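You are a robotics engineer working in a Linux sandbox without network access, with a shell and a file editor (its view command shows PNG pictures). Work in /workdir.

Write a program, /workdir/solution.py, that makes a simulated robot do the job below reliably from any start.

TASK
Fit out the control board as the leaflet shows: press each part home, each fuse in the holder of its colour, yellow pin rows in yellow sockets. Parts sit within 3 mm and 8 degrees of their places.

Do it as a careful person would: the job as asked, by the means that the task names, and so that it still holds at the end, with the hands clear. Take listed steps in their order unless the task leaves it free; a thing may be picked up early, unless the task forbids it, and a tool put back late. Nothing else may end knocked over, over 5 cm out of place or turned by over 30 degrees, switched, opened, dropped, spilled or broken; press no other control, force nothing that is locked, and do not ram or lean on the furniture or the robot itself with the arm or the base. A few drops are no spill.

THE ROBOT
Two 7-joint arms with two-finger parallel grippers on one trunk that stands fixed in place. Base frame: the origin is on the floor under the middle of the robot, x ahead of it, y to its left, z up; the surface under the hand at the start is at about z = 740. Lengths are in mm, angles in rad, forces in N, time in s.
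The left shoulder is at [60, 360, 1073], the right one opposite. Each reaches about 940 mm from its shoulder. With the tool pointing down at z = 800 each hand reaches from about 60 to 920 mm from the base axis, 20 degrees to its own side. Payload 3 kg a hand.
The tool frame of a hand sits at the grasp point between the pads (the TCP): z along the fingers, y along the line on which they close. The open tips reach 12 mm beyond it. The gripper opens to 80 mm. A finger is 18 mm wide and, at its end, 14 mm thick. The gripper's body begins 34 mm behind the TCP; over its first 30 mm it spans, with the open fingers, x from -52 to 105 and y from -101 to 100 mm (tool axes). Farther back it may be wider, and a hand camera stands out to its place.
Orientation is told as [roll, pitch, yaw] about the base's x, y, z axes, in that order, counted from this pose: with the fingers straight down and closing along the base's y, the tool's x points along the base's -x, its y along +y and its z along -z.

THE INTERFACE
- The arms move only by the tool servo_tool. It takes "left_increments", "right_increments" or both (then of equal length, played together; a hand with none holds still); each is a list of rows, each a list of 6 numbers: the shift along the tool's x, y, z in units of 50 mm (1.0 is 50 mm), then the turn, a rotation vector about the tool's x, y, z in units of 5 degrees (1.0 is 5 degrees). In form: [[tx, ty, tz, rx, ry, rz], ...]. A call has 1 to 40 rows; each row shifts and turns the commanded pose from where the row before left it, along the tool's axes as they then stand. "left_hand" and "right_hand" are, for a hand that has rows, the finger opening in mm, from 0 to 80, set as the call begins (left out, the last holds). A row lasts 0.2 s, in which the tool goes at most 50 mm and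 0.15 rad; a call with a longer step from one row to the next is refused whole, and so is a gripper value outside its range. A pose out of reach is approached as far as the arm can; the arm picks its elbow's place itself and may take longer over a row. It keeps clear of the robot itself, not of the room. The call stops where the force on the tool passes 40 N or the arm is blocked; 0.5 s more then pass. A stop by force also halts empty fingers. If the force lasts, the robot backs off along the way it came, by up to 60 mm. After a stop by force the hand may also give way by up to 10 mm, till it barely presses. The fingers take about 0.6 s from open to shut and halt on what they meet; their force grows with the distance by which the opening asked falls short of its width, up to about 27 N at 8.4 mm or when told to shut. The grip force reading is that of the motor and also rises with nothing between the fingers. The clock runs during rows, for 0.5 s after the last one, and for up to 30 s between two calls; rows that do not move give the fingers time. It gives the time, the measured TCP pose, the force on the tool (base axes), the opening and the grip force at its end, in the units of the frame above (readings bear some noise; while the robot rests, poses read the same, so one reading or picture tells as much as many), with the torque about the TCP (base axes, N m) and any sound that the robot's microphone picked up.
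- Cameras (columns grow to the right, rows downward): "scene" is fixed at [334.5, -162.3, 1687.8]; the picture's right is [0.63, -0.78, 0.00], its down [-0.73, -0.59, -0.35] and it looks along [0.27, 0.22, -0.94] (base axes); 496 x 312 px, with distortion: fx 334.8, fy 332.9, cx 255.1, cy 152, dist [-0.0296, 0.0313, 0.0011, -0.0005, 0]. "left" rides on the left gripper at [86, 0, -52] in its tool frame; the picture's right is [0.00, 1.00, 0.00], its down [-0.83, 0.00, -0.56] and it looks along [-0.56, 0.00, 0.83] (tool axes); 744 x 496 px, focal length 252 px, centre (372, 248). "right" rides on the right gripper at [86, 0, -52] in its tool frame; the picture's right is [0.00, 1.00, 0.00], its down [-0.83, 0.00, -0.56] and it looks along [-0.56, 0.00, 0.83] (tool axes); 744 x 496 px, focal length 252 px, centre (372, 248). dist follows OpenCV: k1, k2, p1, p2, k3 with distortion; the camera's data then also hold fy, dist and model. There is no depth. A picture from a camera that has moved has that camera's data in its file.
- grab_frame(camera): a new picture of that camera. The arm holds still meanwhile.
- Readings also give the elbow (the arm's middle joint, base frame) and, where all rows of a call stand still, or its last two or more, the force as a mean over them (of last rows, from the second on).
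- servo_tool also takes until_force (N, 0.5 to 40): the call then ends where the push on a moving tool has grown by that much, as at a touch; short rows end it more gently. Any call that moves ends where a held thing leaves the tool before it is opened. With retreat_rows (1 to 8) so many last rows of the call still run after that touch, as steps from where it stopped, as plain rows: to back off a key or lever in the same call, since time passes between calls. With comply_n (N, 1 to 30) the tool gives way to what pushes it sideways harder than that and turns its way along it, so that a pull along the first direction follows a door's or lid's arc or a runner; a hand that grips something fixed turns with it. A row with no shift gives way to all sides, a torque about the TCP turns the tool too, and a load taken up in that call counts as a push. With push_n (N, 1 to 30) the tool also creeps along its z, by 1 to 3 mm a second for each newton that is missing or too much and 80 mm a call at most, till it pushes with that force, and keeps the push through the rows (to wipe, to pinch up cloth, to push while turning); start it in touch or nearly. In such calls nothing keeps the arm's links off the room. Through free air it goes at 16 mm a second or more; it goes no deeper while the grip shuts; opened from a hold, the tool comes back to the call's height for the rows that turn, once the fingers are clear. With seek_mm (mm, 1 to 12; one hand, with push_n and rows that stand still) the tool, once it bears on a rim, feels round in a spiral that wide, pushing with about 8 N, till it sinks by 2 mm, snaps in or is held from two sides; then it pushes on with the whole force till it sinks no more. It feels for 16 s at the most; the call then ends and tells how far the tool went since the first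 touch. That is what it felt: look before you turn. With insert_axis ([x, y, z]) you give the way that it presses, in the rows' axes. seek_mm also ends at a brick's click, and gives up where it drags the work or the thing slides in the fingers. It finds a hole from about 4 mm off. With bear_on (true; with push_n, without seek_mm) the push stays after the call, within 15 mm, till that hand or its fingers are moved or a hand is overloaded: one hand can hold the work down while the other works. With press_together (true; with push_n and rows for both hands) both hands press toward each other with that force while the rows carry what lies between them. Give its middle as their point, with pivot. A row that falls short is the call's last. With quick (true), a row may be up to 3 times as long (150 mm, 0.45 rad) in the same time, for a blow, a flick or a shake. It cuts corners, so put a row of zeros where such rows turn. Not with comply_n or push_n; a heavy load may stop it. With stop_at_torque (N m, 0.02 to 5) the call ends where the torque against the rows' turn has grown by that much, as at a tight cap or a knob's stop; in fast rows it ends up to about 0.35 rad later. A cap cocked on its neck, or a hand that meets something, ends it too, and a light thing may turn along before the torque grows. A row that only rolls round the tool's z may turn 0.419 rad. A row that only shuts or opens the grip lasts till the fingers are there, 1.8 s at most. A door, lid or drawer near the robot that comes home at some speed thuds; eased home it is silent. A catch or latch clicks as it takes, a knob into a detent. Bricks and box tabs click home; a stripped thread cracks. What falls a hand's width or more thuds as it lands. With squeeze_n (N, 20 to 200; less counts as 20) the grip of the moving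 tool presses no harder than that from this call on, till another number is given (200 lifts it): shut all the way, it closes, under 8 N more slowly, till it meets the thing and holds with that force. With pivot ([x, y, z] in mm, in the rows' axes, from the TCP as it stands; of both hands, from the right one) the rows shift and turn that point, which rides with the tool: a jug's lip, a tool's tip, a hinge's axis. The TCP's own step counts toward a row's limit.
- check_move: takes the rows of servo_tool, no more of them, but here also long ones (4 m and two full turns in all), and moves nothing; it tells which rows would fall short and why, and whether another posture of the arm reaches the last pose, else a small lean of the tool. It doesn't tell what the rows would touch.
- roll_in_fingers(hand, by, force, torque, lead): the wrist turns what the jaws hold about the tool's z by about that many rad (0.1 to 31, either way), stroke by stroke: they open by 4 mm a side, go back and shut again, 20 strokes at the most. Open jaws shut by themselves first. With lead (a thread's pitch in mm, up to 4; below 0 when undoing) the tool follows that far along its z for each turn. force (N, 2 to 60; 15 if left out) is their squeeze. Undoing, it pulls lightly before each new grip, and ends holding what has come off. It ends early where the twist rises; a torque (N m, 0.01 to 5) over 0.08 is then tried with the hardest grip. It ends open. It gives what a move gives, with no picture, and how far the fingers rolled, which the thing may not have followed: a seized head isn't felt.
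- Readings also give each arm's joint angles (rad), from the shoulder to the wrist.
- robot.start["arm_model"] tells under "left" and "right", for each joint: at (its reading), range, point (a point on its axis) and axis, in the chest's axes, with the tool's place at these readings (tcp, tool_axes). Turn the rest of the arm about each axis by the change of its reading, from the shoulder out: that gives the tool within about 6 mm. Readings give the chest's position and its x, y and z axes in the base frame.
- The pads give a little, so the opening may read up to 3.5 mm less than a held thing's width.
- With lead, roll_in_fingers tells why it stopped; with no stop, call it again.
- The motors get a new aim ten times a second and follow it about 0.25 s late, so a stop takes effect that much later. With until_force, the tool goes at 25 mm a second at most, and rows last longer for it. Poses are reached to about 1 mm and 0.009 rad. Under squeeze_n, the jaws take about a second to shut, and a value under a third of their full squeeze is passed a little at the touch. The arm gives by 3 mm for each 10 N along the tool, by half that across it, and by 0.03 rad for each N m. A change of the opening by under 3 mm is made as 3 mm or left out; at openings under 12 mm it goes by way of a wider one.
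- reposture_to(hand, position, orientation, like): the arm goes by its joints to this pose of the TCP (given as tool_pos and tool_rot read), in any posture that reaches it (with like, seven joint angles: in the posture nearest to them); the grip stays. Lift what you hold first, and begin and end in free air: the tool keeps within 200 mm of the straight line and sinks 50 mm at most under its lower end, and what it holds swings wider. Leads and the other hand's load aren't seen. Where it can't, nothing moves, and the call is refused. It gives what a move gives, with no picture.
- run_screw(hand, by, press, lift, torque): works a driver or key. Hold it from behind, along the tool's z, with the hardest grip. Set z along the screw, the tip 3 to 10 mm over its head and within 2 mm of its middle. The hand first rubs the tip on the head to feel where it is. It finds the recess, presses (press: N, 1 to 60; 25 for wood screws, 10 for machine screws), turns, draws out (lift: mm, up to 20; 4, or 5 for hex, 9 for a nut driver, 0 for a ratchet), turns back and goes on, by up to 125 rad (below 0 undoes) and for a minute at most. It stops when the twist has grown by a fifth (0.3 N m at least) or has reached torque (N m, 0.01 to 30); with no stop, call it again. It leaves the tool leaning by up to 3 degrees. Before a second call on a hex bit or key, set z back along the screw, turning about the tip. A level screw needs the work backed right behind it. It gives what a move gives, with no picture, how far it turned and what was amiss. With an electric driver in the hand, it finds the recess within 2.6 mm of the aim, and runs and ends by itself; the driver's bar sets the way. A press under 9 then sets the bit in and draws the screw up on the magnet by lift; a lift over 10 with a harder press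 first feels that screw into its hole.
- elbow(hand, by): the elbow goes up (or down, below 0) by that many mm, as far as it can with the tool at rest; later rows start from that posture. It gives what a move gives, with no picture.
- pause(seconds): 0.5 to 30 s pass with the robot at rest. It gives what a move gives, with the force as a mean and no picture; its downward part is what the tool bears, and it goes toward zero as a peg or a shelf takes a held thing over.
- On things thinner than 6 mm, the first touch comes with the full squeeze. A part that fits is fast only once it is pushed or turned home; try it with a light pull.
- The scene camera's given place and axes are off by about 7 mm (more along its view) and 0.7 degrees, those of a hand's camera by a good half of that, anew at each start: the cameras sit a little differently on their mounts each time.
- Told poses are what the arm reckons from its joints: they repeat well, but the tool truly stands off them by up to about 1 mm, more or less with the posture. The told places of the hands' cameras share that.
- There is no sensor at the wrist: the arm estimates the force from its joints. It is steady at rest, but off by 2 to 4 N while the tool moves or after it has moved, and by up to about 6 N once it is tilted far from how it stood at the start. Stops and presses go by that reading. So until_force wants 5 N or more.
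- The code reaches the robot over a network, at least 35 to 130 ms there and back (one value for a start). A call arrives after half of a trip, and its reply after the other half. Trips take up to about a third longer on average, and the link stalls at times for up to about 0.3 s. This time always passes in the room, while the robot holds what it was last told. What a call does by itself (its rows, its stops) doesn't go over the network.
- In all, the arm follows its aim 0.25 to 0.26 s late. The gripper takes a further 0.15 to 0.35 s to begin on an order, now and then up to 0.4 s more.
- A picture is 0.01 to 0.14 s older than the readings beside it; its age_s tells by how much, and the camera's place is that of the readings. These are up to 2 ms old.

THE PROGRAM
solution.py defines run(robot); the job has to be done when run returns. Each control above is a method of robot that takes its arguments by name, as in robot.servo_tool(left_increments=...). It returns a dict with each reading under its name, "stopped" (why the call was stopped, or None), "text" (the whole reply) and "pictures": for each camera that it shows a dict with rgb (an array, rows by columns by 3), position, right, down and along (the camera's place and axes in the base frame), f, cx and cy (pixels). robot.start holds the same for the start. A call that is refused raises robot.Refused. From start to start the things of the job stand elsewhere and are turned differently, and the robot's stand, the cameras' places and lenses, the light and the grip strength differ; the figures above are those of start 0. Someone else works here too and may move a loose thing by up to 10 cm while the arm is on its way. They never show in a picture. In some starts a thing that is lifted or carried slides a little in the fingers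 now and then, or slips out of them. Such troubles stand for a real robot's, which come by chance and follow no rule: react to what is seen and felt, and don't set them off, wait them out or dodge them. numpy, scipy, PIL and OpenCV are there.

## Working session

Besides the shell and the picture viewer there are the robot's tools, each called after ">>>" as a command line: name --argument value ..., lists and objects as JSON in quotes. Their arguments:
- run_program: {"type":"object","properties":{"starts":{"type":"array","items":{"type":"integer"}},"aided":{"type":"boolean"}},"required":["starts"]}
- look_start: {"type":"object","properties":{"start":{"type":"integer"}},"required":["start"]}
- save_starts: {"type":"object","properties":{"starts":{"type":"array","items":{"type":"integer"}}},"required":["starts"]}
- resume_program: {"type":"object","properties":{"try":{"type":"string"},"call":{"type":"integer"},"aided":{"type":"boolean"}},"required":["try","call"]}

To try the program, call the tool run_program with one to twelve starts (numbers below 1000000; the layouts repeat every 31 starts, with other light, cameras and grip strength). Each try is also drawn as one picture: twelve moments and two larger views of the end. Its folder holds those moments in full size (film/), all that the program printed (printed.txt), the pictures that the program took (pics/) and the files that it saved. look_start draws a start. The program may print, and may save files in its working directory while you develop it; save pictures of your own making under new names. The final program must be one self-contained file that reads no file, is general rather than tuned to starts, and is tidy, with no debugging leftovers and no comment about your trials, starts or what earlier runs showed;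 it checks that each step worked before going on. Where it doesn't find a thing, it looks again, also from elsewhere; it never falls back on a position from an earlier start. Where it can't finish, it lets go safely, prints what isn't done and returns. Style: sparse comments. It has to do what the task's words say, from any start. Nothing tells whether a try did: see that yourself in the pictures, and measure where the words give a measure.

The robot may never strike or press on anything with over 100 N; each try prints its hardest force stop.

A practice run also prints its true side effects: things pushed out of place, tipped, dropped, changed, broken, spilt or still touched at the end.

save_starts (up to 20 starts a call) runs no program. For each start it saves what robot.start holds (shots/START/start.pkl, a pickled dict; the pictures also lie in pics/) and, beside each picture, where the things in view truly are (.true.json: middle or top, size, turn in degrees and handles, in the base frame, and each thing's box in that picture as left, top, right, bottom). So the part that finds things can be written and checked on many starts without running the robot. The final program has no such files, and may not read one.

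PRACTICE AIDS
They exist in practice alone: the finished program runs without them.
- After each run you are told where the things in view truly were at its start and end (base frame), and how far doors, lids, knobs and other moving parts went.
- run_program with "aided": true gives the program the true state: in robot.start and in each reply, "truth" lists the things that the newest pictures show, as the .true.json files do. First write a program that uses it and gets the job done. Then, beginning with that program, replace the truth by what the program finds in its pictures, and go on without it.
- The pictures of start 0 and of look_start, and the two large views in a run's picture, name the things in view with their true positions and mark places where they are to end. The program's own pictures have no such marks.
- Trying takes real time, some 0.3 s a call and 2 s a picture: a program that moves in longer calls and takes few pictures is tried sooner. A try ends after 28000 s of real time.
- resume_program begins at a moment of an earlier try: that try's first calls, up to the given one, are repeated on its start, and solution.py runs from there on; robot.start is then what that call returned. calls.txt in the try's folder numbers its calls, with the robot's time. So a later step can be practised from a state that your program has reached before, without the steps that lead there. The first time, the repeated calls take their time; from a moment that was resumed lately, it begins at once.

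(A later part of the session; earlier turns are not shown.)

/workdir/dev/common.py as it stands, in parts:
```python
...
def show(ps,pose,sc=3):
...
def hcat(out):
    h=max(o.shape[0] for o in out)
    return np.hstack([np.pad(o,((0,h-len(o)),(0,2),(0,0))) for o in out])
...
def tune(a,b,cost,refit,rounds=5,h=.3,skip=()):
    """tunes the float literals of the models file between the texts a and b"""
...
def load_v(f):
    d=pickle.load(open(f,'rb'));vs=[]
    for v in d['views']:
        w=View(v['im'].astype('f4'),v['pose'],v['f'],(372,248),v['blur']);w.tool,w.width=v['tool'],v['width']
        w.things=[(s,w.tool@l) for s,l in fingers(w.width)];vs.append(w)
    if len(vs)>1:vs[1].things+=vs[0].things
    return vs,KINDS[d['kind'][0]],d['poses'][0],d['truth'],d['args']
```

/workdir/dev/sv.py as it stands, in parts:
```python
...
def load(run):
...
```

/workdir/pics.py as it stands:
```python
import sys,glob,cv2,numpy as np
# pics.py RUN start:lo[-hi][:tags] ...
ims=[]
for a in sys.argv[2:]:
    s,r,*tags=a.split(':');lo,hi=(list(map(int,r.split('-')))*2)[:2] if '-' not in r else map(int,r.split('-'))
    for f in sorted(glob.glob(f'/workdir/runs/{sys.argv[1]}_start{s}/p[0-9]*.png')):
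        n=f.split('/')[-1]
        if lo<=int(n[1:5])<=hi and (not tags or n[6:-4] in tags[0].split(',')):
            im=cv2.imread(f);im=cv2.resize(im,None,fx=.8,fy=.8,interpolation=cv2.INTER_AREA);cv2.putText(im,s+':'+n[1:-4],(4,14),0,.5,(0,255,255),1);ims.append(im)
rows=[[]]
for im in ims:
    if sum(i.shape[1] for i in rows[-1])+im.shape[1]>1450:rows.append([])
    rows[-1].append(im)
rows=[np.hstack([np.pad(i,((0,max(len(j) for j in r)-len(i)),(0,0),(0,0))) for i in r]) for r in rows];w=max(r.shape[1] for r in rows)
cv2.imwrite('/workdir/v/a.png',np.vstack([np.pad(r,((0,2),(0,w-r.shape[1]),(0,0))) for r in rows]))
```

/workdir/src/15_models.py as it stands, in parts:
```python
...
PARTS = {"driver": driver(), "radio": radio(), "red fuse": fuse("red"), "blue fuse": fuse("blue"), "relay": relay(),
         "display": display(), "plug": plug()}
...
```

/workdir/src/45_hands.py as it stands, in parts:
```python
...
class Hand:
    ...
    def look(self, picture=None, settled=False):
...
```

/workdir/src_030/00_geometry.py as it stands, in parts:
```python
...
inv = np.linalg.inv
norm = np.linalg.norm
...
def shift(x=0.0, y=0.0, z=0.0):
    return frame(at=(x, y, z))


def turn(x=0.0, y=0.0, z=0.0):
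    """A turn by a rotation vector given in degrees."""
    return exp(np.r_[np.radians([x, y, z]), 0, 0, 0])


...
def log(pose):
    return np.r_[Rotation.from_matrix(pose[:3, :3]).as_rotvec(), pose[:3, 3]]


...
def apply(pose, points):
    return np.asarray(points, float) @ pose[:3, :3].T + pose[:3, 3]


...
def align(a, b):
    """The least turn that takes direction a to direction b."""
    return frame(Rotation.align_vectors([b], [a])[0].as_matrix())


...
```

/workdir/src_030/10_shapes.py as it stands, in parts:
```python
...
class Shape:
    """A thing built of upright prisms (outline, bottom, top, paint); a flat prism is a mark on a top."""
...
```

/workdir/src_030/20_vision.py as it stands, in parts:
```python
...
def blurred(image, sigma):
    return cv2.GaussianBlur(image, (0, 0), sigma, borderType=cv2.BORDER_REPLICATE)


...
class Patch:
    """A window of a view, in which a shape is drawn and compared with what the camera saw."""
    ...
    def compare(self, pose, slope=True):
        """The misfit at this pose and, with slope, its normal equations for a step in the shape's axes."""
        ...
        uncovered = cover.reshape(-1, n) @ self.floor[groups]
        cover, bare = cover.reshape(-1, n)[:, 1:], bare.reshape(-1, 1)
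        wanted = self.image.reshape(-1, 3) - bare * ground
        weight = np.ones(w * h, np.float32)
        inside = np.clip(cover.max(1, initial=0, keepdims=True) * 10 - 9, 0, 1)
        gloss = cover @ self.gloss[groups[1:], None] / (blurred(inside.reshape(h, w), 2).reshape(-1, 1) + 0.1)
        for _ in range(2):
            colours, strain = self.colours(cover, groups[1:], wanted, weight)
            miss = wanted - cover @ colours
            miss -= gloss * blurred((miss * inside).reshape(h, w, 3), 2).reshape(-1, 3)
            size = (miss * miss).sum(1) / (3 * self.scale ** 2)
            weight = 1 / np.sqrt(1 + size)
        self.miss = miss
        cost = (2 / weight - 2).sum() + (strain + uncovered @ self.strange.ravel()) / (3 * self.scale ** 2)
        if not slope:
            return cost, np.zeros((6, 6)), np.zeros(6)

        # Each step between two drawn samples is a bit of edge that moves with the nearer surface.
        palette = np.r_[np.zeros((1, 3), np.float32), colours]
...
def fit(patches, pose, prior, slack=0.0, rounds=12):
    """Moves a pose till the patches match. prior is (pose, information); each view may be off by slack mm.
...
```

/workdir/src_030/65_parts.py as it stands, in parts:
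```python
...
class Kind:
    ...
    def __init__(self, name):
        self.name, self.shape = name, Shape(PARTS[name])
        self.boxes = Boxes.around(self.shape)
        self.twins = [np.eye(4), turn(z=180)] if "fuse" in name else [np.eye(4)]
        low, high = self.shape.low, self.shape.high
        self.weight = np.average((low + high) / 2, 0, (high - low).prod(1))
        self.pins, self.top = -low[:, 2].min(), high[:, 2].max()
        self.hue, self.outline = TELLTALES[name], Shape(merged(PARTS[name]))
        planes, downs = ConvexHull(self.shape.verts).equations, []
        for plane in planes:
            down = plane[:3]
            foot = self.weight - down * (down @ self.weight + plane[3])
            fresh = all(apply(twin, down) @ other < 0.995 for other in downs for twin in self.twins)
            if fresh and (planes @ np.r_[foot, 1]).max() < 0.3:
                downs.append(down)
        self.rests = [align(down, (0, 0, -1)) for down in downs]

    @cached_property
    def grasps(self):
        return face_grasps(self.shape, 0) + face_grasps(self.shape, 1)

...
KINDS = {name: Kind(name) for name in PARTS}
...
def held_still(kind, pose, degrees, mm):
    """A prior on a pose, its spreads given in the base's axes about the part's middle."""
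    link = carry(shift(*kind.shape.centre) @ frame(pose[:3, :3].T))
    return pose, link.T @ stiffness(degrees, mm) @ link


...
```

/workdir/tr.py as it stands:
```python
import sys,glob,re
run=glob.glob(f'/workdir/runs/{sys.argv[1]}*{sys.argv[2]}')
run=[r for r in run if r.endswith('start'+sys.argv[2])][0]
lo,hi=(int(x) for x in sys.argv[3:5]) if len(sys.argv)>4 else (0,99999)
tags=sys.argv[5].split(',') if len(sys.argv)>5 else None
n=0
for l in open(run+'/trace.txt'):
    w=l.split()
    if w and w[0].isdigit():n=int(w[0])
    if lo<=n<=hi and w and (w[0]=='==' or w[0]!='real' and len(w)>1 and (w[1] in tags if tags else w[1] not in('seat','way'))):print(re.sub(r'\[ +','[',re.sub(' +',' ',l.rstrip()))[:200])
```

View /workdir/v/a.png

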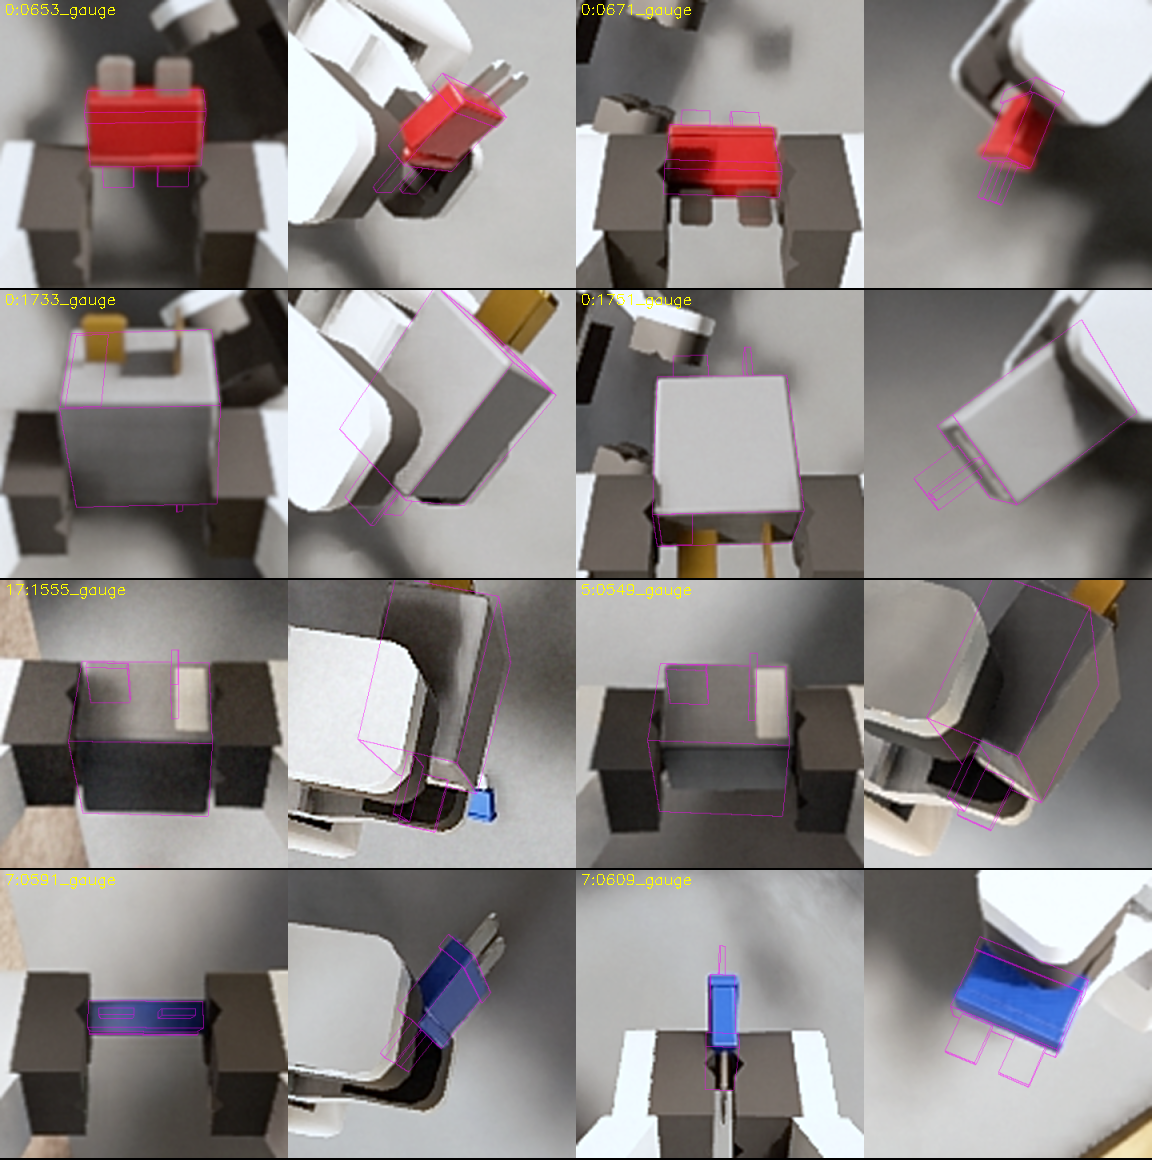

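```bash
cd /workdir && grep -h '!!' runs/032_start6/trace.txt | grep -i 'force' | cut -c1-130; python3 tr.py 032 3 3955 3972 | cut -c1-170; grep -A4 -E '^## (397[0-2]) ' runs/032_start3/log.txt | grep -v left_ | cut -c1-200;  python3 tr.py 032 3 3243 3254 | cut -c1-170; grep -E '^## (325[0-3]) ' runs/032_start3/log.txt| cut -c1-200
```

```text
3302 !! servo_tool stopped in row 1 (left hand): the force on the tool passed its limit at 84 N (the readings are from after the s
3955 grip 14.4 14.98
3961 gauge right [-0.7 0.2 -0.66] [-2.06 -0.52 179.71] 0.28 | true [-0.4 -0.3 -0.8] 1.0
3966 check [0.48 -0.06 0.64] [0.12 0.1 -0.05] 0.1 | true [0.6 0.4 -0.9] 1.7
3966 board [-0.06 -0.1 -0.47 -0.34 0.57 -1.13] -0.98 -0.02
3972 !! servo_tool stopped in row 1 (right hand): the force on the tool passed its limit at 64 N (the readings are from after the stop); the commanded pose is now the mea
3972 TROUBLE the right hand was stopped: stopped in row 1 (right hand): the force on the tool passed its limit at 64 N (the readings are from after the stop); the command
== 10 plug False [([2.5, 0.3, 11.5], -101.0, 2)] ck 3972
## 3970 servo_tool {'right_increments': ([-0.54, -0.1, 4.58, -0.05, -0.22, 0.02], 1)}
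t: 6112.8
--
## 3971 servo_tool {'right_increments': ([-1.22, -0.07, 2.56, -0.15, -0.12, -0.02], 1)}
t: 6113.6
--
## 3972 servo_tool {'right_increments': ([-1.2, -0.12, 4.36, -0.19, -0.18, -0.0], 1)}
t: 6114.7
3246 check [0.24 0.11 0.38] [0.19 0.69 -0.13] 0.39 | true [-0.5 0.2 1.1] 1.2
3246 board [-0.06 -0.04 -0.89 0.23 0.39 -1.66] -0.31 0.03
3253 !! servo_tool stopped in row 6 (left hand): the force on the tool passed its limit at 40 N (the readings are from after the stop); the commanded pose is now the meas
3254 push (0, 0) [0.07 0.29 11.47] [-0.15 -0.43 5.57] [-0.22 -1.32 1.68] [2. 0.4 28.5] False 14.6
## 3250 servo_tool {'left_increments': ([0.25, -0.06, 1.93, -0.01, 0.03, 0.09], 1)}
## 3251 servo_tool {'left_increments': ([0.69, 0.0, 12.16, -0.02, 0.03, -0.09], 1), 'until_force': 6.0}
## 3252 servo_tool {'left_increments': ([0.0, 0.0, 0.0, 0.0, 0.0, 0.0], 6), 'push_n': 30.0, 'insert_axis': [0.23, 0.07, 0.97], 'comply_n': 3}
## 3253 servo_tool {'left_increments': ([0.0, 0.0, 0.0, 0.0, 0.0, 0.0], 6), 'push_n': 30.0, 'insert_axis': [0.26, 0.07, 0.96], 'comply_n': 3}
```

```bash
cd /workdir && for s in 0 3 6 17; do echo $s $(grep -c 'grab_frame' runs/032_start$s/log.txt) $(ls runs/032_start$s/pics/*.png | wc -l); done; ls runs/032_start6/pics/*.png | sed -n '4,12p' | xargs -n1 basename | tr '\n' ' '; cat runs/032_start6/pics/006_left.json | tr -d ' \n' | cut -c1-400; echo; grep -A3 -m1 grab_frame runs/032_start6/log.txt | cut -c1-200; grep -n 'check_move' -r dev/*.py | head -3
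```

```text
0 495 498
3 658 661
6 808 811
17 744 747
006_left.png 009_left.png 014_left.png 018_left.png 022_left.png 025_left.png 029_left.png 033_left.png 039_right.png {"position":[395.0,67.3,949.9],"right":[0.0027,1.0,-0.0018],"down":[0.9963,-0.0025,0.0861],"along":[0.0861,-0.0021,-0.9963],"f":252.5,"cx":372.0,"cy":248.0,"age_s":0.031}

## 5 grab_frame {'camera': 'left'}
taken
## 6 servo_tool {'left_increments': ([0.0, 0.0, 0.0, 0.0, 0.0, 0.0], 1), 'left_hand': 14.0}
t: 8.7
```

```bash
cd /workdir && cat >> dev/common.py <<'E'
def run_views(run,b,lo=0,hi=99999):
    """{call: View} of a run's pictures, with the mounts of checkpoint b"""
    fs=sorted(glob.glob(f'/workdir/runs/{run}/pics/*.png'),key=lambda f:int(f.split('/')[-1].split('_')[0]))[3:]
    rd={};out={};k=0
    for l in open(f'/workdir/runs/{run}/log.txt'):
        m=re.match(r'(\w+_(tool_pos|tool_rot|gripper_width)): (.*)',l)
        if m:rd[m[1]]=eval(m[3])
        m=re.match(r"## (\d+) grab_frame \{'camera': '(\w+)'",l)
        if m:
            f=fs[k];k+=1;n=int(m[1]);assert m[2] in f
            if lo<=n<=hi and m[2]!='scene':
                h=b.hands[m[2]=='right'];d=json.load(open(f[:-3]+'json'));d['rgb']=cv2.imread(f)[...,::-1]
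                old=dict(h.readings);h.readings.update(rd);out[n]=h.look(d);h.readings.update(old)
    return out
def cks(run):
    return sorted(int(f.split('/ck')[-1][:-4]) for f in glob.glob(f'/workdir/runs/{run}/ck*.pkl'))
E
python3 - <<'E'
import re
p='/workdir/src/65_parts.py';s=open(p).read()
s=s.replace('''        self.rests = [align(down, (0, 0, -1)) for down in downs]
''','''        self.rests = [align(down, (0, 0, -1)) for down in downs]
        middle = shift(*self.shape.centre) if name == "plug" else shift(z=self.top / 2)
        tips = {"relay": (0, 90, 180, 270), "plug": (0, 180)}.get(name, (0, 180)[:len(self.twins)])
        self.lookalikes = [middle @ turn(y=tip) @ turn(z=yaw) @ inv(middle) for tip in tips for yaw in (0, 180)[:3 - len(self.twins)]]
''')
open(p,'w').write(s)
E
cat > dev/t_like.py <<'E'
exec(open('/workdir/dev/common.py').read())
import collections
def one(f):
    vs,kind,pose,t,args=load_v(f)
    poses=[pose@l for l in kind.lookalikes]
    pts=np.concatenate([apply(p,kind.outline.verts) for p in poses]);out=[]
    for plain,step in((0,1),(1,1),(0,2)):
        ps=[Patch(v,kind.shape,pts,6,step,3,v.things,strict=.2,plain=plain) for v in vs]
        r=[fit(ps,p,held_still(kind,p,1.5,.6),.15,5) for p in poses];c=np.array([x[1] for x in r]);o=np.argsort(c);best=r[o[0]][0]
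        e=norm(t['centre']-apply(best,kind.shape.centre));dt=t['tilt']-np.degrees(np.arccos(best[2,2]))
        out.append(f'{o[0]} {c[o[1]]/c[o[0]]:.2f} {"ok " if e<2.5 and abs(dt)<8 else "BAD"}')
    return f.split('/')[-2][9:]+':'+f.split('/')[-1][1:5],kind.name,out
c=collections.Counter();fs=[]
for f in sorted(glob.glob('/workdir/runs/032_*/v*_gauge.pkl')):
    k=pickle.load(open(f,'rb'))['kind'][0];run=f.split('/')[-2];c[k,run]+=1
    if c[k,run]<=(2 if 'fuse' in k or k=='relay' else 1):fs.append(f)
with Pool(2) as p:
    for r in sorted(p.map(one,fs),key=lambda r:r[1]):print(r[0],r[1][:5],*r[2],sep=' | ')
E
export OMP_NUM_THREADS=1; time python3 dev/t_like.py | paste - - | column -t -s$'\t'
```

```text
bash: column: command not found

real	0m25.863s
user	0m43.005s
sys	0m1.802s
```

```bash
cd /workdir && export OMP_NUM_THREADS=1; python3 dev/t_like.py | sed 's/ | /|/g'
```

```text
0:1660|blue |0 1.14 ok |0 1.17 ok |0 1.37 ok 
0:1680|blue |0 1.16 ok |0 1.16 ok |0 1.13 ok 
10:0827|blue |0 1.06 ok |0 1.05 ok |0 1.14 ok 
10:0922|blue |0 1.55 ok |0 1.56 ok |0 1.56 ok 
14:1092|blue |0 1.11 ok |0 1.13 ok |0 1.09 ok 
14:1109|blue |0 1.20 ok |0 1.20 ok |0 1.24 ok 
17:1430|blue |0 1.11 ok |0 1.11 ok |0 1.38 ok 
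3:0618|blue |0 1.18 ok |0 1.18 ok |0 1.26 ok 
3:0635|blue |0 1.13 ok |0 1.13 ok |1 1.01 BAD
5:0499|blue |0 1.13 ok |0 1.14 ok |0 1.40 ok 
5:0516|blue |0 1.19 ok |0 1.18 ok |0 1.22 ok 
6:1033|blue |0 1.05 ok |0 1.03 ok |0 1.08 ok 
6:1051|blue |0 1.05 ok |0 1.03 ok |0 1.09 ok 
7:0591|blue |1 1.14 ok |1 1.14 ok |1 1.25 ok 
7:0609|blue |1 1.07 ok |1 1.10 ok |1 1.09 ok 
0:1928|displ|0 1.06 ok |0 1.06 ok |0 1.05 ok 
10:1014|displ|0 1.03 ok |0 1.03 ok |0 1.03 ok 
14:1419|displ|0 1.08 ok |0 1.08 ok |0 1.08 ok 
17:2178|displ|0 1.01 ok |0 1.01 ok |0 1.02 ok 
3:1704|displ|0 1.01 ok |0 1.01 ok |0 1.01 ok 
5:0750|displ|0 1.03 ok |0 1.03 ok |0 1.03 ok 
6:1443|displ|0 1.04 ok |0 1.04 ok |0 1.05 ok 
7:0859|displ|0 1.01 ok |0 1.01 ok |0 1.01 ok 
0:0218|drive|0 1.03 ok |0 1.03 ok |0 1.04 ok 
10:0228|drive|0 1.07 ok |0 1.07 ok |0 1.10 ok 
14:0239|drive|0 1.07 ok |0 1.07 ok |0 1.07 ok 
17:0208|drive|0 1.14 ok |0 1.14 ok |0 1.13 ok 
3:0210|drive|0 1.02 ok |0 1.02 ok |0 1.02 ok 
5:0240|drive|0 1.04 ok |0 1.04 ok |0 1.06 ok 
6:0208|drive|0 1.04 ok |0 1.04 ok |0 1.08 ok 
7:0215|drive|0 1.05 ok |0 1.05 ok |0 1.07 ok 
0:1974|plug|0 1.05 ok |0 1.09 ok |0 1.03 ok 
10:1096|plug|0 1.23 ok |0 1.22 ok |0 1.30 ok 
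14:1459|plug|0 1.06 ok |0 1.06 ok |0 1.05 ok 
17:2205|plug|0 1.04 ok |0 1.05 ok |0 1.08 ok 
3:2933|plug|0 1.01 ok |0 1.04 ok |1 1.04 ok 
5:0779|plug|0 1.04 ok |0 1.05 ok |0 1.08 ok 
6:1474|plug|1 1.00 ok |0 1.01 ok |1 1.04 ok 
7:0887|plug|0 1.20 ok |0 1.20 ok |0 1.28 ok 
0:0417|radio|0 1.13 ok |0 1.13 ok |0 1.20 ok 
10:0439|radio|0 1.08 ok |0 1.07 ok |0 1.30 ok 
14:0494|radio|0 1.12 ok |0 1.12 ok |0 1.16 ok 
17:0550|radio|0 1.00 ok |0 1.00 ok |0 1.05 ok 
3:0438|radio|0 1.34 ok |0 1.33 ok |0 1.49 ok 
5:0406|radio|0 1.13 ok |0 1.13 ok |0 1.19 ok 
7:0486|radio|0 1.16 ok |0 1.16 ok |0 1.22 ok 
0:0653|red f|1 1.06 ok |1 1.05 ok |1 1.23 ok 
0:0671|red f|1 1.04 ok |1 1.05 ok |1 1.03 ok 
10:0504|red f|1 1.01 BAD|1 1.01 BAD|0 1.06 ok 
14:0662|red f|0 1.00 ok |0 1.01 ok |0 1.16 ok 
17:0834|red f|0 1.17 ok |0 1.17 ok |0 1.63 ok 
3:0487|red f|0 1.05 ok |0 1.05 ok |0 1.11 ok 
3:0505|red f|0 1.06 ok |0 1.06 ok |0 1.15 ok 
5:0453|red f|0 1.01 ok |0 1.01 ok |0 1.16 ok 
5:0470|red f|0 1.23 ok |0 1.39 ok |0 1.33 ok 
6:0760|red f|0 1.06 ok |0 1.07 ok |0 1.10 ok 
6:0773|red f|0 1.06 ok |0 1.06 ok |0 1.11 ok 
7:0539|red f|0 1.04 ok |0 1.06 ok |0 1.23 ok 
7:0557|red f|0 1.18 ok |0 1.18 ok |0 1.22 ok 
0:1733|relay|1 1.01 BAD|5 1.25 ok |5 1.04 ok 
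0:1751|relay|5 1.02 ok |5 1.28 ok |5 1.08 ok 
10:0969|relay|0 1.00 ok |0 1.01 ok |0 1.04 ok 
10:0987|relay|7 1.05 BAD|0 1.06 ok |0 1.01 ok 
14:1164|relay|2 1.02 BAD|0 1.16 ok |0 1.07 ok 
14:1369|relay|0 1.12 ok |0 1.17 ok |0 1.17 ok 
17:1555|relay|3 1.01 BAD|4 1.11 ok |4 1.01 ok 
17:1573|relay|3 1.02 BAD|4 1.11 ok |4 1.00 ok 
5:0549|relay|6 1.00 BAD|4 1.03 BAD|4 1.04 BAD
5:0566|relay|4 1.01 ok |4 1.29 ok |4 1.04 ok 
6:1287|relay|6 1.00 BAD|6 1.01 BAD|2 1.00 BAD
6:1300|relay|2 1.01 BAD|2 1.01 BAD|2 1.00 BAD
```

```bash
cd /workdir && cat > dev/t_like.py <<'E'
exec(open('/workdir/dev/common.py').read())
import collections
def bare(kind):
    return Shape([p for p in PARTS[kind.name] if p[1]>=0 and p[2]>p[1]])
def one(f):
    vs,kind,pose,t,args=load_v(f)
    poses=[pose@l for l in kind.lookalikes]
    pts=np.concatenate([apply(p,kind.outline.verts) for p in poses]);out=[]
    for plain,strict in((1,.3),(1,1.5)):
        ps=[Patch(v,kind.shape,pts,6,1,3,v.things,strict=strict,plain=plain) for v in vs]
        qs=[Patch(v,bare(kind),pts,6,1,3,v.things,strict=strict,plain=plain) for v in vs]
        r=[fit(ps,p,held_still(kind,p,1.5,.6),.01,5) for p in poses]
        full=np.array([sum(q.compare(x[0],False)[0] for q in ps) for x in r]);no=np.array([sum(q.compare(x[0],False)[0] for q in qs) for x in r])
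        for c in (full,full-no):
            o=np.argsort(c);best=r[o[0]][0]
            e=norm(t['centre']-apply(best,kind.shape.centre));dt=t['tilt']-np.degrees(np.arccos(best[2,2]))
            out.append(f'{o[0]} {c[o[1]]-c[o[0]]:4.0f}{"" if e<2.5 and abs(dt)<8 else " BAD"}')
    return f.split('/')[-2][9:]+':'+f.split('/')[-1][1:5],kind.name,out
c=collections.Counter();fs=[]
for f in sorted(glob.glob('/workdir/runs/032_*/v*_gauge.pkl')):
    k=pickle.load(open(f,'rb'))['kind'][0];run=f.split('/')[-2];c[k,run]+=1
    if c[k,run]<=(2 if 'fuse' in k or k=='relay' else 0):fs.append(f)
with Pool(2) as p:
    for r in sorted(p.map(one,fs),key=lambda r:r[1]):print(r[0],r[1][:3],*r[2],sep='|')
E
export OMP_NUM_THREADS=1; python3 dev/t_like.py; python3 pics.py 032 6:1287:gauge 6:1300:gauge 10:504:gauge 3:635:gauge
```

```text
0:1660|blu|0  475|0  641|0  345|0  532
0:1680|blu|0  696|0  280|0   58|1  336 BAD
10:0827|blu|0  147|1   57 BAD|1   79 BAD|1  212 BAD
10:0922|blu|0 2349|0 1779|0 2024|0 1435
14:1092|blu|0  484|0  157|1  133 BAD|1  382 BAD
14:1109|blu|0  463|0  478|0  342|0  449
17:1430|blu|0  443|0  577|0  481|0  653
3:0618|blu|0  600|0  681|0  864|0 1017
3:0635|blu|0  404|0  232|0  656|0  547
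5:0499|blu|0  332|0  290|0  180|0  182
5:0516|blu|0  656|0  365|0  343|0   82
6:1033|blu|0   31|0    9|1  119 BAD|1  101 BAD
6:1051|blu|0   86|0   11|1   90 BAD|1  125 BAD
7:0591|blu|1  525|1  354|1  782|1  586
7:0609|blu|1  348|1  131|1  365|1   24
0:0653|red|1  357|1  219|1  691|1  569
0:0671|red|1  349|1  187|1  395|1  228
10:0504|red|1  125 BAD|1  338 BAD|1  353 BAD|1  497 BAD
14:0662|red|0   17|0  358|0  251|0  626
17:0834|red|0  620|0  723|0  802|0  914
3:0487|red|0  261|0  180|0  297|0  246
3:0505|red|0  271|0  210|0  340|0  289
5:0453|red|0   47|0  166|0  459|0  546
5:0470|red|0 1170|0  913|0 1560|0 1350
6:0760|red|0  220|0   91|0  400|0  197
6:0773|red|1   11 BAD|0  308|0   26|0  381
7:0539|red|0  155|0  230|1   57 BAD|0   43
7:0557|red|0  848|0  512|0  542|0  321
0:1733|rel|5 2653|5 2379|5 2502|5 2246
0:1751|rel|5 1863|5 1693|5 1865|5 1892
10:0969|rel|3   42 BAD|0  304|3  214 BAD|0   66
10:0987|rel|0  365|0  403|0  322|0  232
14:1164|rel|0  916|0 1002|0 1001|0 1096
14:1369|rel|0 1304|0 1306|0 1164|0  944
17:1555|rel|4  814|4  927|4 1126|4 1375
17:1573|rel|4  768|4  818|4 1162|4 1313
5:0549|rel|4  278 BAD|4  404 BAD|4  697 BAD|4  750 BAD
5:0566|rel|4 1518|4 1335|4 1964|4 1833
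6:1287|rel|6   32 BAD|6   70 BAD|2  112 BAD|3   31 BAD
6:1300|rel|2   61 BAD|2   37 BAD|2   11 BAD|3    7 BAD
```

View /workdir/v/a.png

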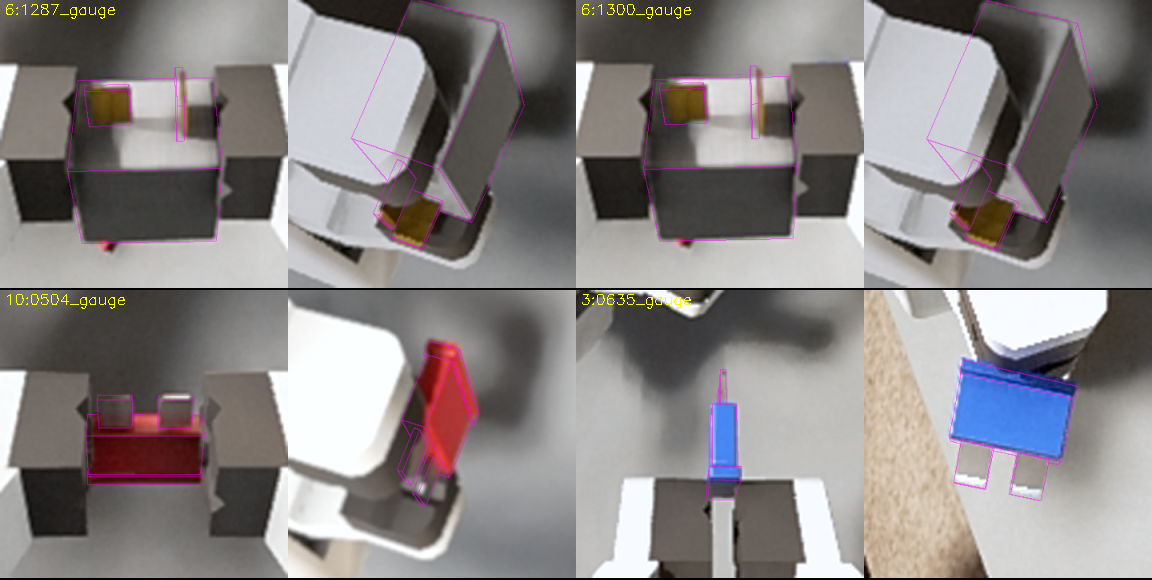

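```bash
cd /workdir && cat > /tmp/d.py <<'E'
exec(open('/workdir/dev/common.py').read())
vs,kind,pose,t,args=load_v('/workdir/runs/032_start6/v1287_gauge.pkl')
poses=[pose@l for l in kind.lookalikes]
pts=np.concatenate([apply(p,kind.outline.verts) for p in poses])
ps=[Patch(v,kind.shape,pts,6,1,3,v.things,strict=.3,plain=1) for v in vs]
print(t,apply(pose,kind.shape.centre),np.degrees(np.arccos(pose[2,2])))
for p in poses:print([round(q.compare(p,False)[0]) for q in ps],end=' ')
cv2.imwrite('/workdir/v/a.png',hcat([show(ps,poses[k],2) for k in(0,6)]))
E
python3 /tmp/d.py
```

```text
{'name': 'heater relay', 'centre': [424.0, -65.0, 832.0], 'size': [23.0, 15.0, 33.0], 'yaw': -36.0, 'tilt': 141, 'foot_top_z': [811.0, 853.0]} [424.03 -65.06 831.82] 141.69912758472066
[5880, 7317] [6517, 7483] [5282, 7296] [5397, 7333] [5845, 7586] [6280, 7573] [5397, 7302] [5397, 8202] 
```

View /workdir/v/a.png

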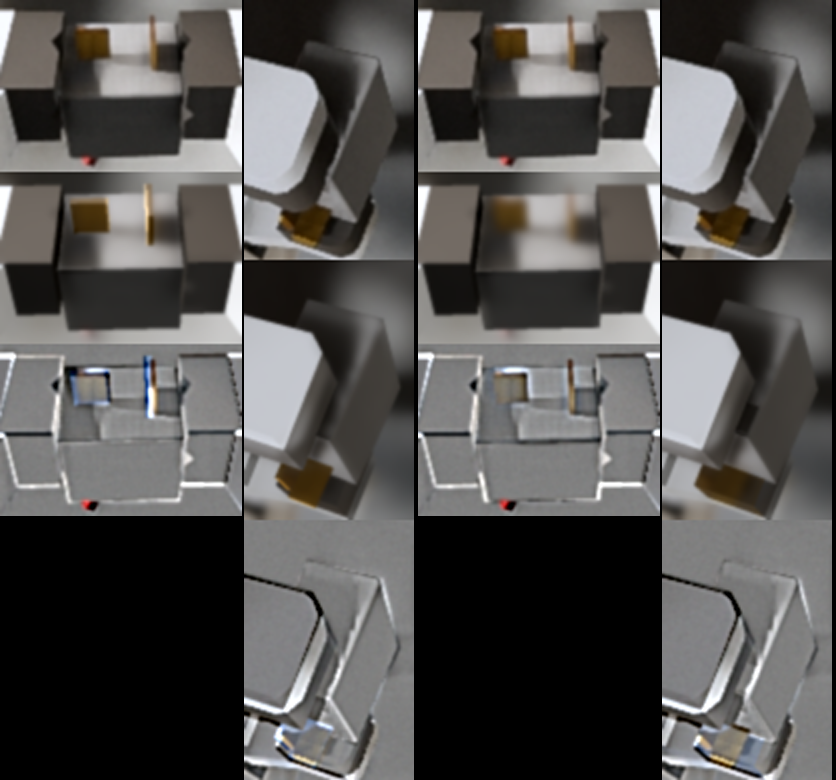

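```bash
cd /workdir && cp -r src src_032 && python3 - <<'E'
p='/workdir/src/20_vision.py';s=open(p).read()
old=s[s.index("            miss = wanted - cover @ colours\n"):s.index("            size = (miss * miss)")]
new='''            drawn = cover @ colours
            miss, tint = wanted - drawn, drawn - drawn.mean(1, keepdims=True)
            shade = gloss * blurred((miss * inside).reshape(h, w, 3), 2).reshape(-1, 3)
            tint *= (shade * tint).sum(1, keepdims=True) / ((tint * tint).sum(1, keepdims=True) + 150)
            miss -= 0.8 * (shade.mean(1, keepdims=True) + tint) + 0.2 * shade
'''
s=s.replace(old,new);open(p,'w').write(s)
E
cat > dev/t_tune2.py <<'E'
exec(open('/workdir/dev/common.py').read())
import collections
name,a,b=sys.argv[1:4]
c=collections.Counter();data=[]
for f in sorted(glob.glob('/workdir/runs/03[2-9]_*/v*_gauge.pkl')):
    d=pickle.load(open(f,'rb'));k=d['kind'][0];run=f.split('/')[-2]
    if name not in k or c[run]>=2:continue
    vs,kind,pose,t,args=load_v(f)
    for l in kind.lookalikes:
        p=pose@l
        if norm(t['centre']-apply(p,kind.shape.centre))<2 and abs(t['tilt']-np.degrees(np.arccos(p[2,2])))<5 and (name!='relay' or abs((t['yaw']-np.degrees(np.arctan2(p[1,0],p[0,0]))+180)%360-180)<20) and args[-1]>.08:
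            data.append([vs,k,p]);c[run]+=1;break
print(name,len(data))
def patches(vs,k,p,p0):
    sh=Shape(PARTS[k]);return [Patch(v,sh,apply(p0,KINDS[k].shape.verts),6,1,3,v.things,strict=.1) for v in vs]
for d in data:d.append(d[2].copy())
def cost():return sum(q.compare(d[2],False)[0] for d in data for q in patches(*d))
def refit():
    for d in data:d[2]=fit(patches(*d),d[2],held_still(KINDS[d[1]],d[3],3,1.5),.01,6)[0]
tune(a,b,cost,refit,rounds=int(sys.argv[4]),h=.25)
cv2.imwrite(f'/workdir/v/{name}.png',hcat([show(patches(*d),d[2],2) for d in data[::4][:4]]))
E
export OMP_NUM_THREADS=1; time python3 dev/t_tune2.py relay 'def relay(' 'def plug(' 6; time python3 dev/t_tune2.py fuse 'def fuse(' 'def relay(' 5; python3 -c "
import cv2,numpy as np
a=[cv2.imread(f'v/{n}.png')[:,:1500] for n in('relay','fuse')];w=max(i.shape[1] for i in a)
cv2.imwrite('v/a.png',np.vstack([np.pad(i,((0,0),(0,w-i.shape[1]),(0,0))) for i in a]))"
```

```text
relay 11
64144 63037 61838 61590 61368 61264 61246 [(6.46, 5.98), (1.02, 0.36), (9.02, 8.77), (23.29, 23.15), (15.37, 15.0), (14.4, 13.01)]
fuse 16
67040 64749 64507 64226 64245 64138 [(10.32, 9.71), (4.69, 4.59), (5.21, 4.87), (0.89, 0.45), (4.94, 4.4)]
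real	0m20.041s
user	0m28.903s
sys	0m0.830s

real	0m16.006s
user	0m21.342s
sys	0m0.763s
```

View /workdir/v/a.png

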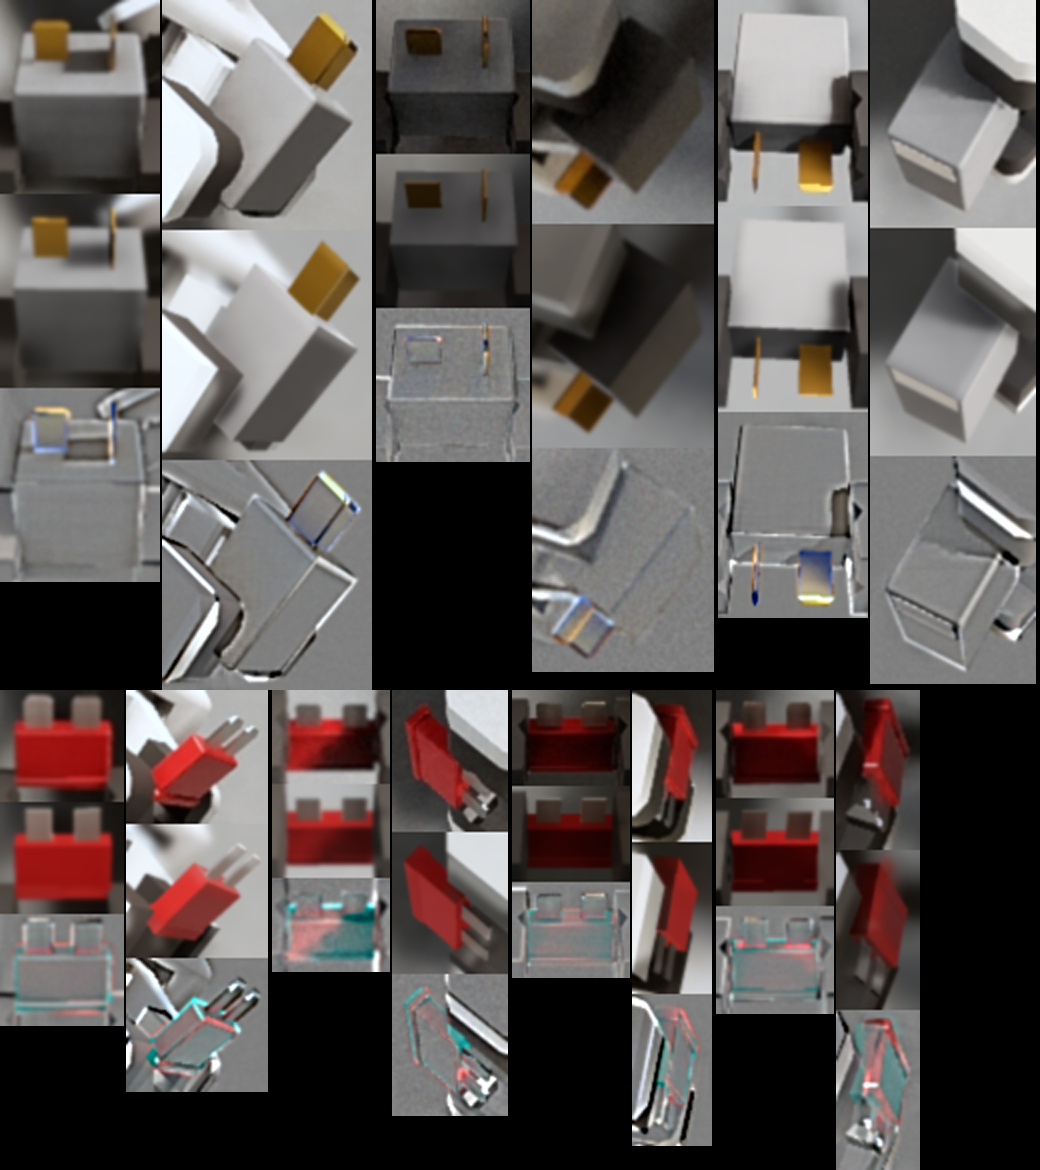

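```bash
cd /workdir && export OMP_NUM_THREADS=1; sed -i 's/block(-8, 0, 5, 13.01/block(-8.0, 0, 5.0, 13.01/' src/15_models.py; python3 dev/t_tune2.py relay 'def relay(' 'def plug(' 4; python3 dev/t_tune2.py driver 'def headers(' 'def radio(' 5; python3 dev/t_tune2.py radio 'def radio(' 'def display(' 5;  python3 dev/t_tune2.py display 'def display(' 'def fuse(' 5; python3 dev/t_tune2.py plug 'def plug(' 'def strips(' 5; python3 -c "
import cv2,numpy as np
a=[cv2.imread(f'v/{n}.png')[:,:1500] for n in('driver','radio','display','plug')];a=[i[:len(i)*2//3] for i in a];w=max(i.shape[1] for i in a)
a=[np.pad(i,((0,0),(0,w-i.shape[1]),(0,0))) for i in a]
cv2.imwrite('v/a.png',cv2.resize(np.vstack(a),None,fx=.75,fy=.75,interpolation=cv2.INTER_AREA))"
```

```text
relay 11
60893 60529 60450 60507 60516 [(5.0, 4.78), (13.01, 11.91)]
driver 16
102873 97340 95616 95142 94992 94657 [(0.97, 0.41), (5.62, 5.78), (1.96, 2.26), (2.35, 2.06), (0.6, 0.5), (6.89, 6.73), (9.17, 8.61), (14.13, 13.86), (1.26, 0.79), (15.5, 15.33), (15.86, 15.5)]
radio 12
66796 64707 63607 63515 63292 63135 [(20.54, 20.3), (25.9, 25.41), (13.01, 13.14), (6.61, 7.35), (9.01, 9.35), (13.06, 13.45)]
display 10
87881 84271 81934 80651 79844 79440 [(8.04, 8.38), (36.89, 36.44), (26.4, 25.71), (28.47, 28.11), (25.02, 24.73), (17.85, 17.73)]
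plug 16
86342 84588 83870 83571 83371 83283 [(13.66, 13.45), (11.88, 11.5), (3.25, 3.13), (13.68, 14.17), (9.63, 9.46), (8.03, 7.52), (14.98, 14.78), (3.85, 3.51), (1.71, 2.04), (0.65, 0.55), (4.29, 4.08)]
```

View /workdir/v/a.png

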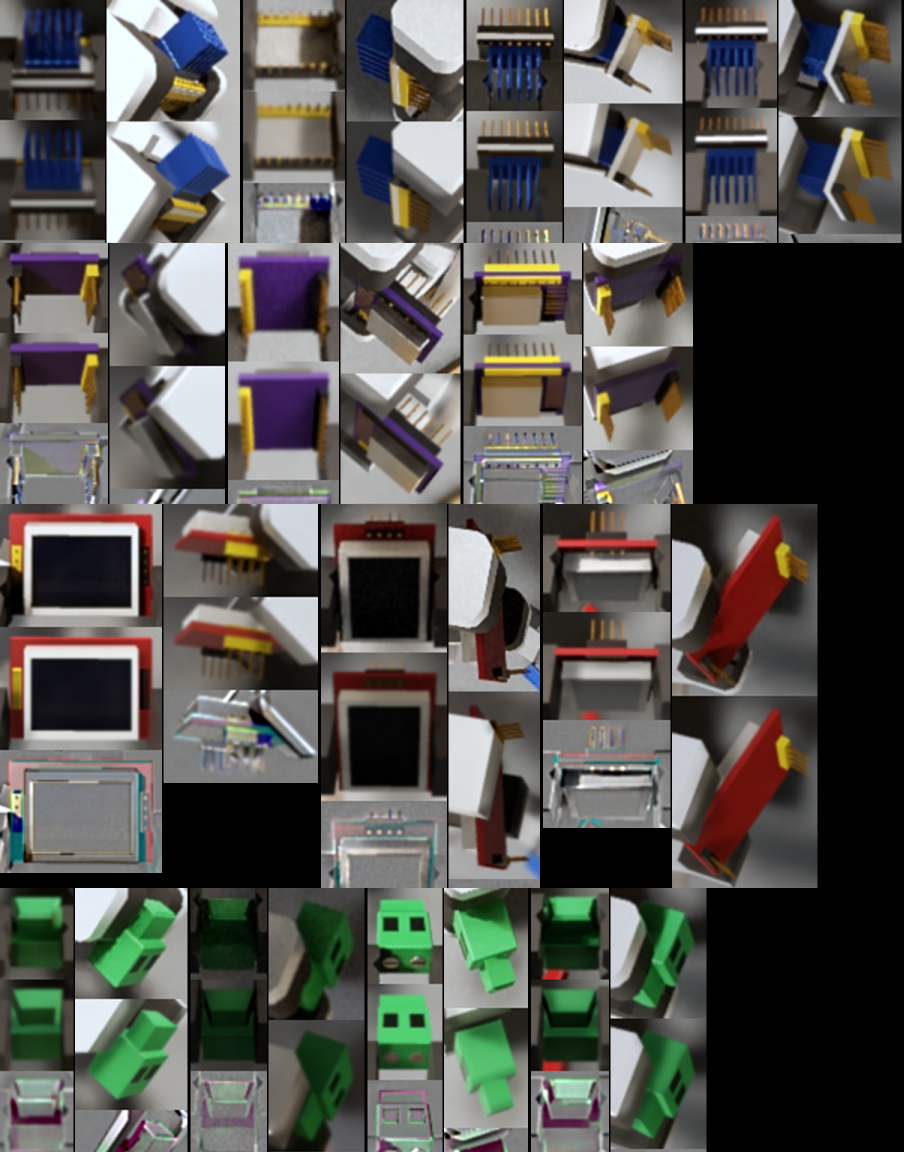

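```bash
cd /workdir && export OMP_NUM_THREADS=1; sed -i 's/block(0, 0, 28.11,/block(0, 0.0, 28.11,/; s/block(0, 0, 24.73,/block(0, 0.0, 24.73,/; s/block(0, 0, 36.44,/block(0, 0.0, 36.44,/' src/15_models.py; python3 dev/t_tune2.py display 'def display(' 'def fuse(' 6; sed -n '/^def headers/,/^def strips/p' src/15_models.py | grep -v '^$'; python3 dev/t_like.py | cut -d'|' -f1-4 | paste - - -
```

```text
display 10
79423 78805 78551 78432 78413 78370 78305 [(8.38, 8.49), (36.44, 36.36), (25.71, 25.51), (28.11, 28.02), (22.26, 22.13)]
def headers(half, count, pin=0.41, long=5.78):
    prisms, (low, high) = [], CARD
    for x, paint in ((-half, "yellow"), (half, "black")):
        prisms += [block(x, 0, 2.26, count * 2.54, 0, low, paint), block(x, 0, 2.06, count * 2.54, high, high + 0.5, paint)]
        prisms += [block(x, (k - (count - 1) / 2) * 2.54, pin, pin, -long, 0, "gold") for k in range(count)]
    return prisms
def driver(root=6.73, wide=8.61, deep=13.86, fin=0.79):
    return headers(6.35, 8) + [block(0, 0, 15.33, 20.29, *CARD, "white"), block(0, 0, wide, deep, CARD[1], root, "navy")] + [
        block(0, k * (deep - fin), wide, fin, root, 15.5, "navy") for k in np.linspace(-1, 1, 6) / 2]
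def radio():
    return headers(8.89, 8) + [
        block(0, 0, 20.3, 25.41, *CARD, "purple"), block(0, -2.97, 13.14, 15.95, CARD[1], 7.35, "steel"),
        block(0, 9.35, 13.45, 5.04, CARD[1], CARD[1], "copper")]
def display(top=8.49):
    return headers(16.51, 4) + [
        block(0, (-0.03), 36.36, 25.51, *CARD, "wine"), block(0, 0.02, 28.02, 22.13, CARD[1], top, "white"),
        block(0, 0.02, 24.68, 17.67, top, top, "screen")]
def fuse(paint, lip=9.71):
    return [block(side * 4.59, 0, 4.87, 0.45, -6.78, 0, "steel") for side in (-1, 1)] + [
        block(0, 0, 18.47, 3.85, 0, lip, paint), block(0, 0, 18.92, 4.4, lip, 12.38, paint)]
def relay(wide=5.99, thick=0.38, long=8.77, x=5.45, top=23.14):
    return [block(-x, 0, wide, thick, -long, 0, "gold"), block(x, 0, thick, wide, -long, 0, "gold"),
            block(0, 0, 22.6, 14.94, 0, top, "grey"), block(-8.04, 0, 4.78, 11.91, top, top, "white")]
def plug(top=13.45, deep=11.5):
    return [wedge(-3.15, 3.13, 14.17, 9.46, -7.52, 0, "green"), block(0, 0, 14.78, deep, 0, top, "green")] + [
        prism for side in (-1, 1) for prism in (disc(side * 3.51, 0, 2.04, top, top + 0.55, "steel"),
                                                block(side * 3.8, -deep / 2 - 1 / 20, 4.08, 1 / 10, 2.94, 7.96, "slate"))]
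def strips(half, count):
0:1660|blu|0  622|0  687	0:1680|blu|0  268|0  107	10:0827|blu|0  184|1   24 BAD
10:0922|blu|0 1825|0 1506	14:1092|blu|0  303|0  114	14:1109|blu|0  295|0  356
17:1430|blu|0  682|0  721	3:0618|blu|0  820|0  845	3:0635|blu|0  306|0  203
5:0499|blu|0  426|0  357	5:0516|blu|0  294|0  191	6:1033|blu|0   91|0    1
6:1051|blu|0  100|1    6 BAD	7:0591|blu|1  371|1  244	7:0609|blu|1  404|1  164
0:0653|red|1  259|1  167	0:0671|red|1  163|1   40	10:0504|red|0   79|1  147 BAD
14:0662|red|0  210|0  402	17:0834|red|0  897|0  912	3:0487|red|0  238|0  206
3:0505|red|0  233|0  217	5:0453|red|0  188|0  288	5:0470|red|0 1001|0  815
6:0760|red|0  336|0  182	6:0773|red|0  166|0  366	7:0539|red|0  359|0  339
7:0557|red|0  477|0  319	0:1733|rel|5 3002|5 2814	0:1751|rel|5 1907|5 1870
10:0969|rel|0  614|0  684	10:0987|rel|0  667|0  719	14:1164|rel|0 1098|0 1239
14:1369|rel|0 1396|0 1385	17:1555|rel|4 1067|4 1399	17:1573|rel|4 1134|4 1344
5:0549|rel|4  277 BAD|4  327 BAD	5:0566|rel|4 1701|4 1509	6:1287|rel|0   39|6   32 BAD
6:1300|rel|6  114 BAD|6   83 BAD		
```

```bash
cd /workdir && export OMP_NUM_THREADS=1; sed -i 's/block(0, (-0.03), 36.36/block(0, 0, 36.36/; s/block(0, 0.02, /block(0, 0, /g' src/15_models.py; python3 tr.py 032 6 1271 1330 | cut -c1-180; python3 /tmp/d.py
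```

```text
1271 TROUBLE the blue fuse is no longer at [429. -7. 742.]
== 6 blue fuse False [] ck 1271
1271 route 7 relay 11.0 right [550. -63. 761.] 90.0 True
1277 hover [1.83 -0.8 -0.24] 0.48 0.16 | true [0.3 -0.9 1.8] 0.7
1279 down [0.28 -0.11 0.1 0.2 -0.59 0.09] 2.5 [-0.6 0.2 2.7]
1280 grip 22.3 22.63
1287 loose 0.07 0.07
1287 gauge right [-1.05 0.13 -0.29] [0.05 1.8 -1.3 ] 0.07 | true [-0.1 -0.2 -0.1] -0.7
1294 spot [-1.51 0.41 0.71] 0.18 grasp [0. 0. 28.14] [0. 0. -1.] 22.63 5.0 5.28 | true [-1. -0.1 0.9] -0.1
1300 loose 0.09 0.07
1300 gauge right [-0.49 0.01 0.19] [-0.34 -0.21 -0.67] 0.07 | true [-0.8 -0.1 0.2] -1.1
1307 spot [-1.19 0.39 0.57] 0.13 grasp [0. 0. 28.14] [0. 0. -1.] 22.63 5.0 5.25 | true [-1.3 -0. 0.6] 0.8
1310 taken [-0.03 0.11 -0.05 -0.25 0.98 -4.29] 33.0 [0.4 -0.4 1.5] [-0.8 -2. -2. ]
1318 loose 0.08 0.08
1318 gauge right [0.05 0.1 -0.02] [0.11 0.09 -0.16] 0.08 | true [-0.2 0.4 0.2] -1.0
1325 spot [-1. 0.18 0.52] 0.06 grasp [0. 0. 28.14] [0. 0. -1.] 22.63 5.0 5.28 | true [-1. -0.7 0.6] 0.5
1328 taken [-0.22 -0.04 -0.13 -0.36 1.37 -4.54] 33.0 [0.2 -0.9 1.3] [1. -1.7 -2.1]
{'name': 'heater relay', 'centre': [424.0, -65.0, 832.0], 'size': [23.0, 15.0, 33.0], 'yaw': -36.0, 'tilt': 141, 'foot_top_z': [811.0, 853.0]} [424.   -65.05 831.78] 141.69912758472066
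[5404, 7169] [6224, 7371] [5463, 7207] [5467, 7246] [6019, 7482] [6288, 7377] [5467, 7175] [5467, 7962] 
```

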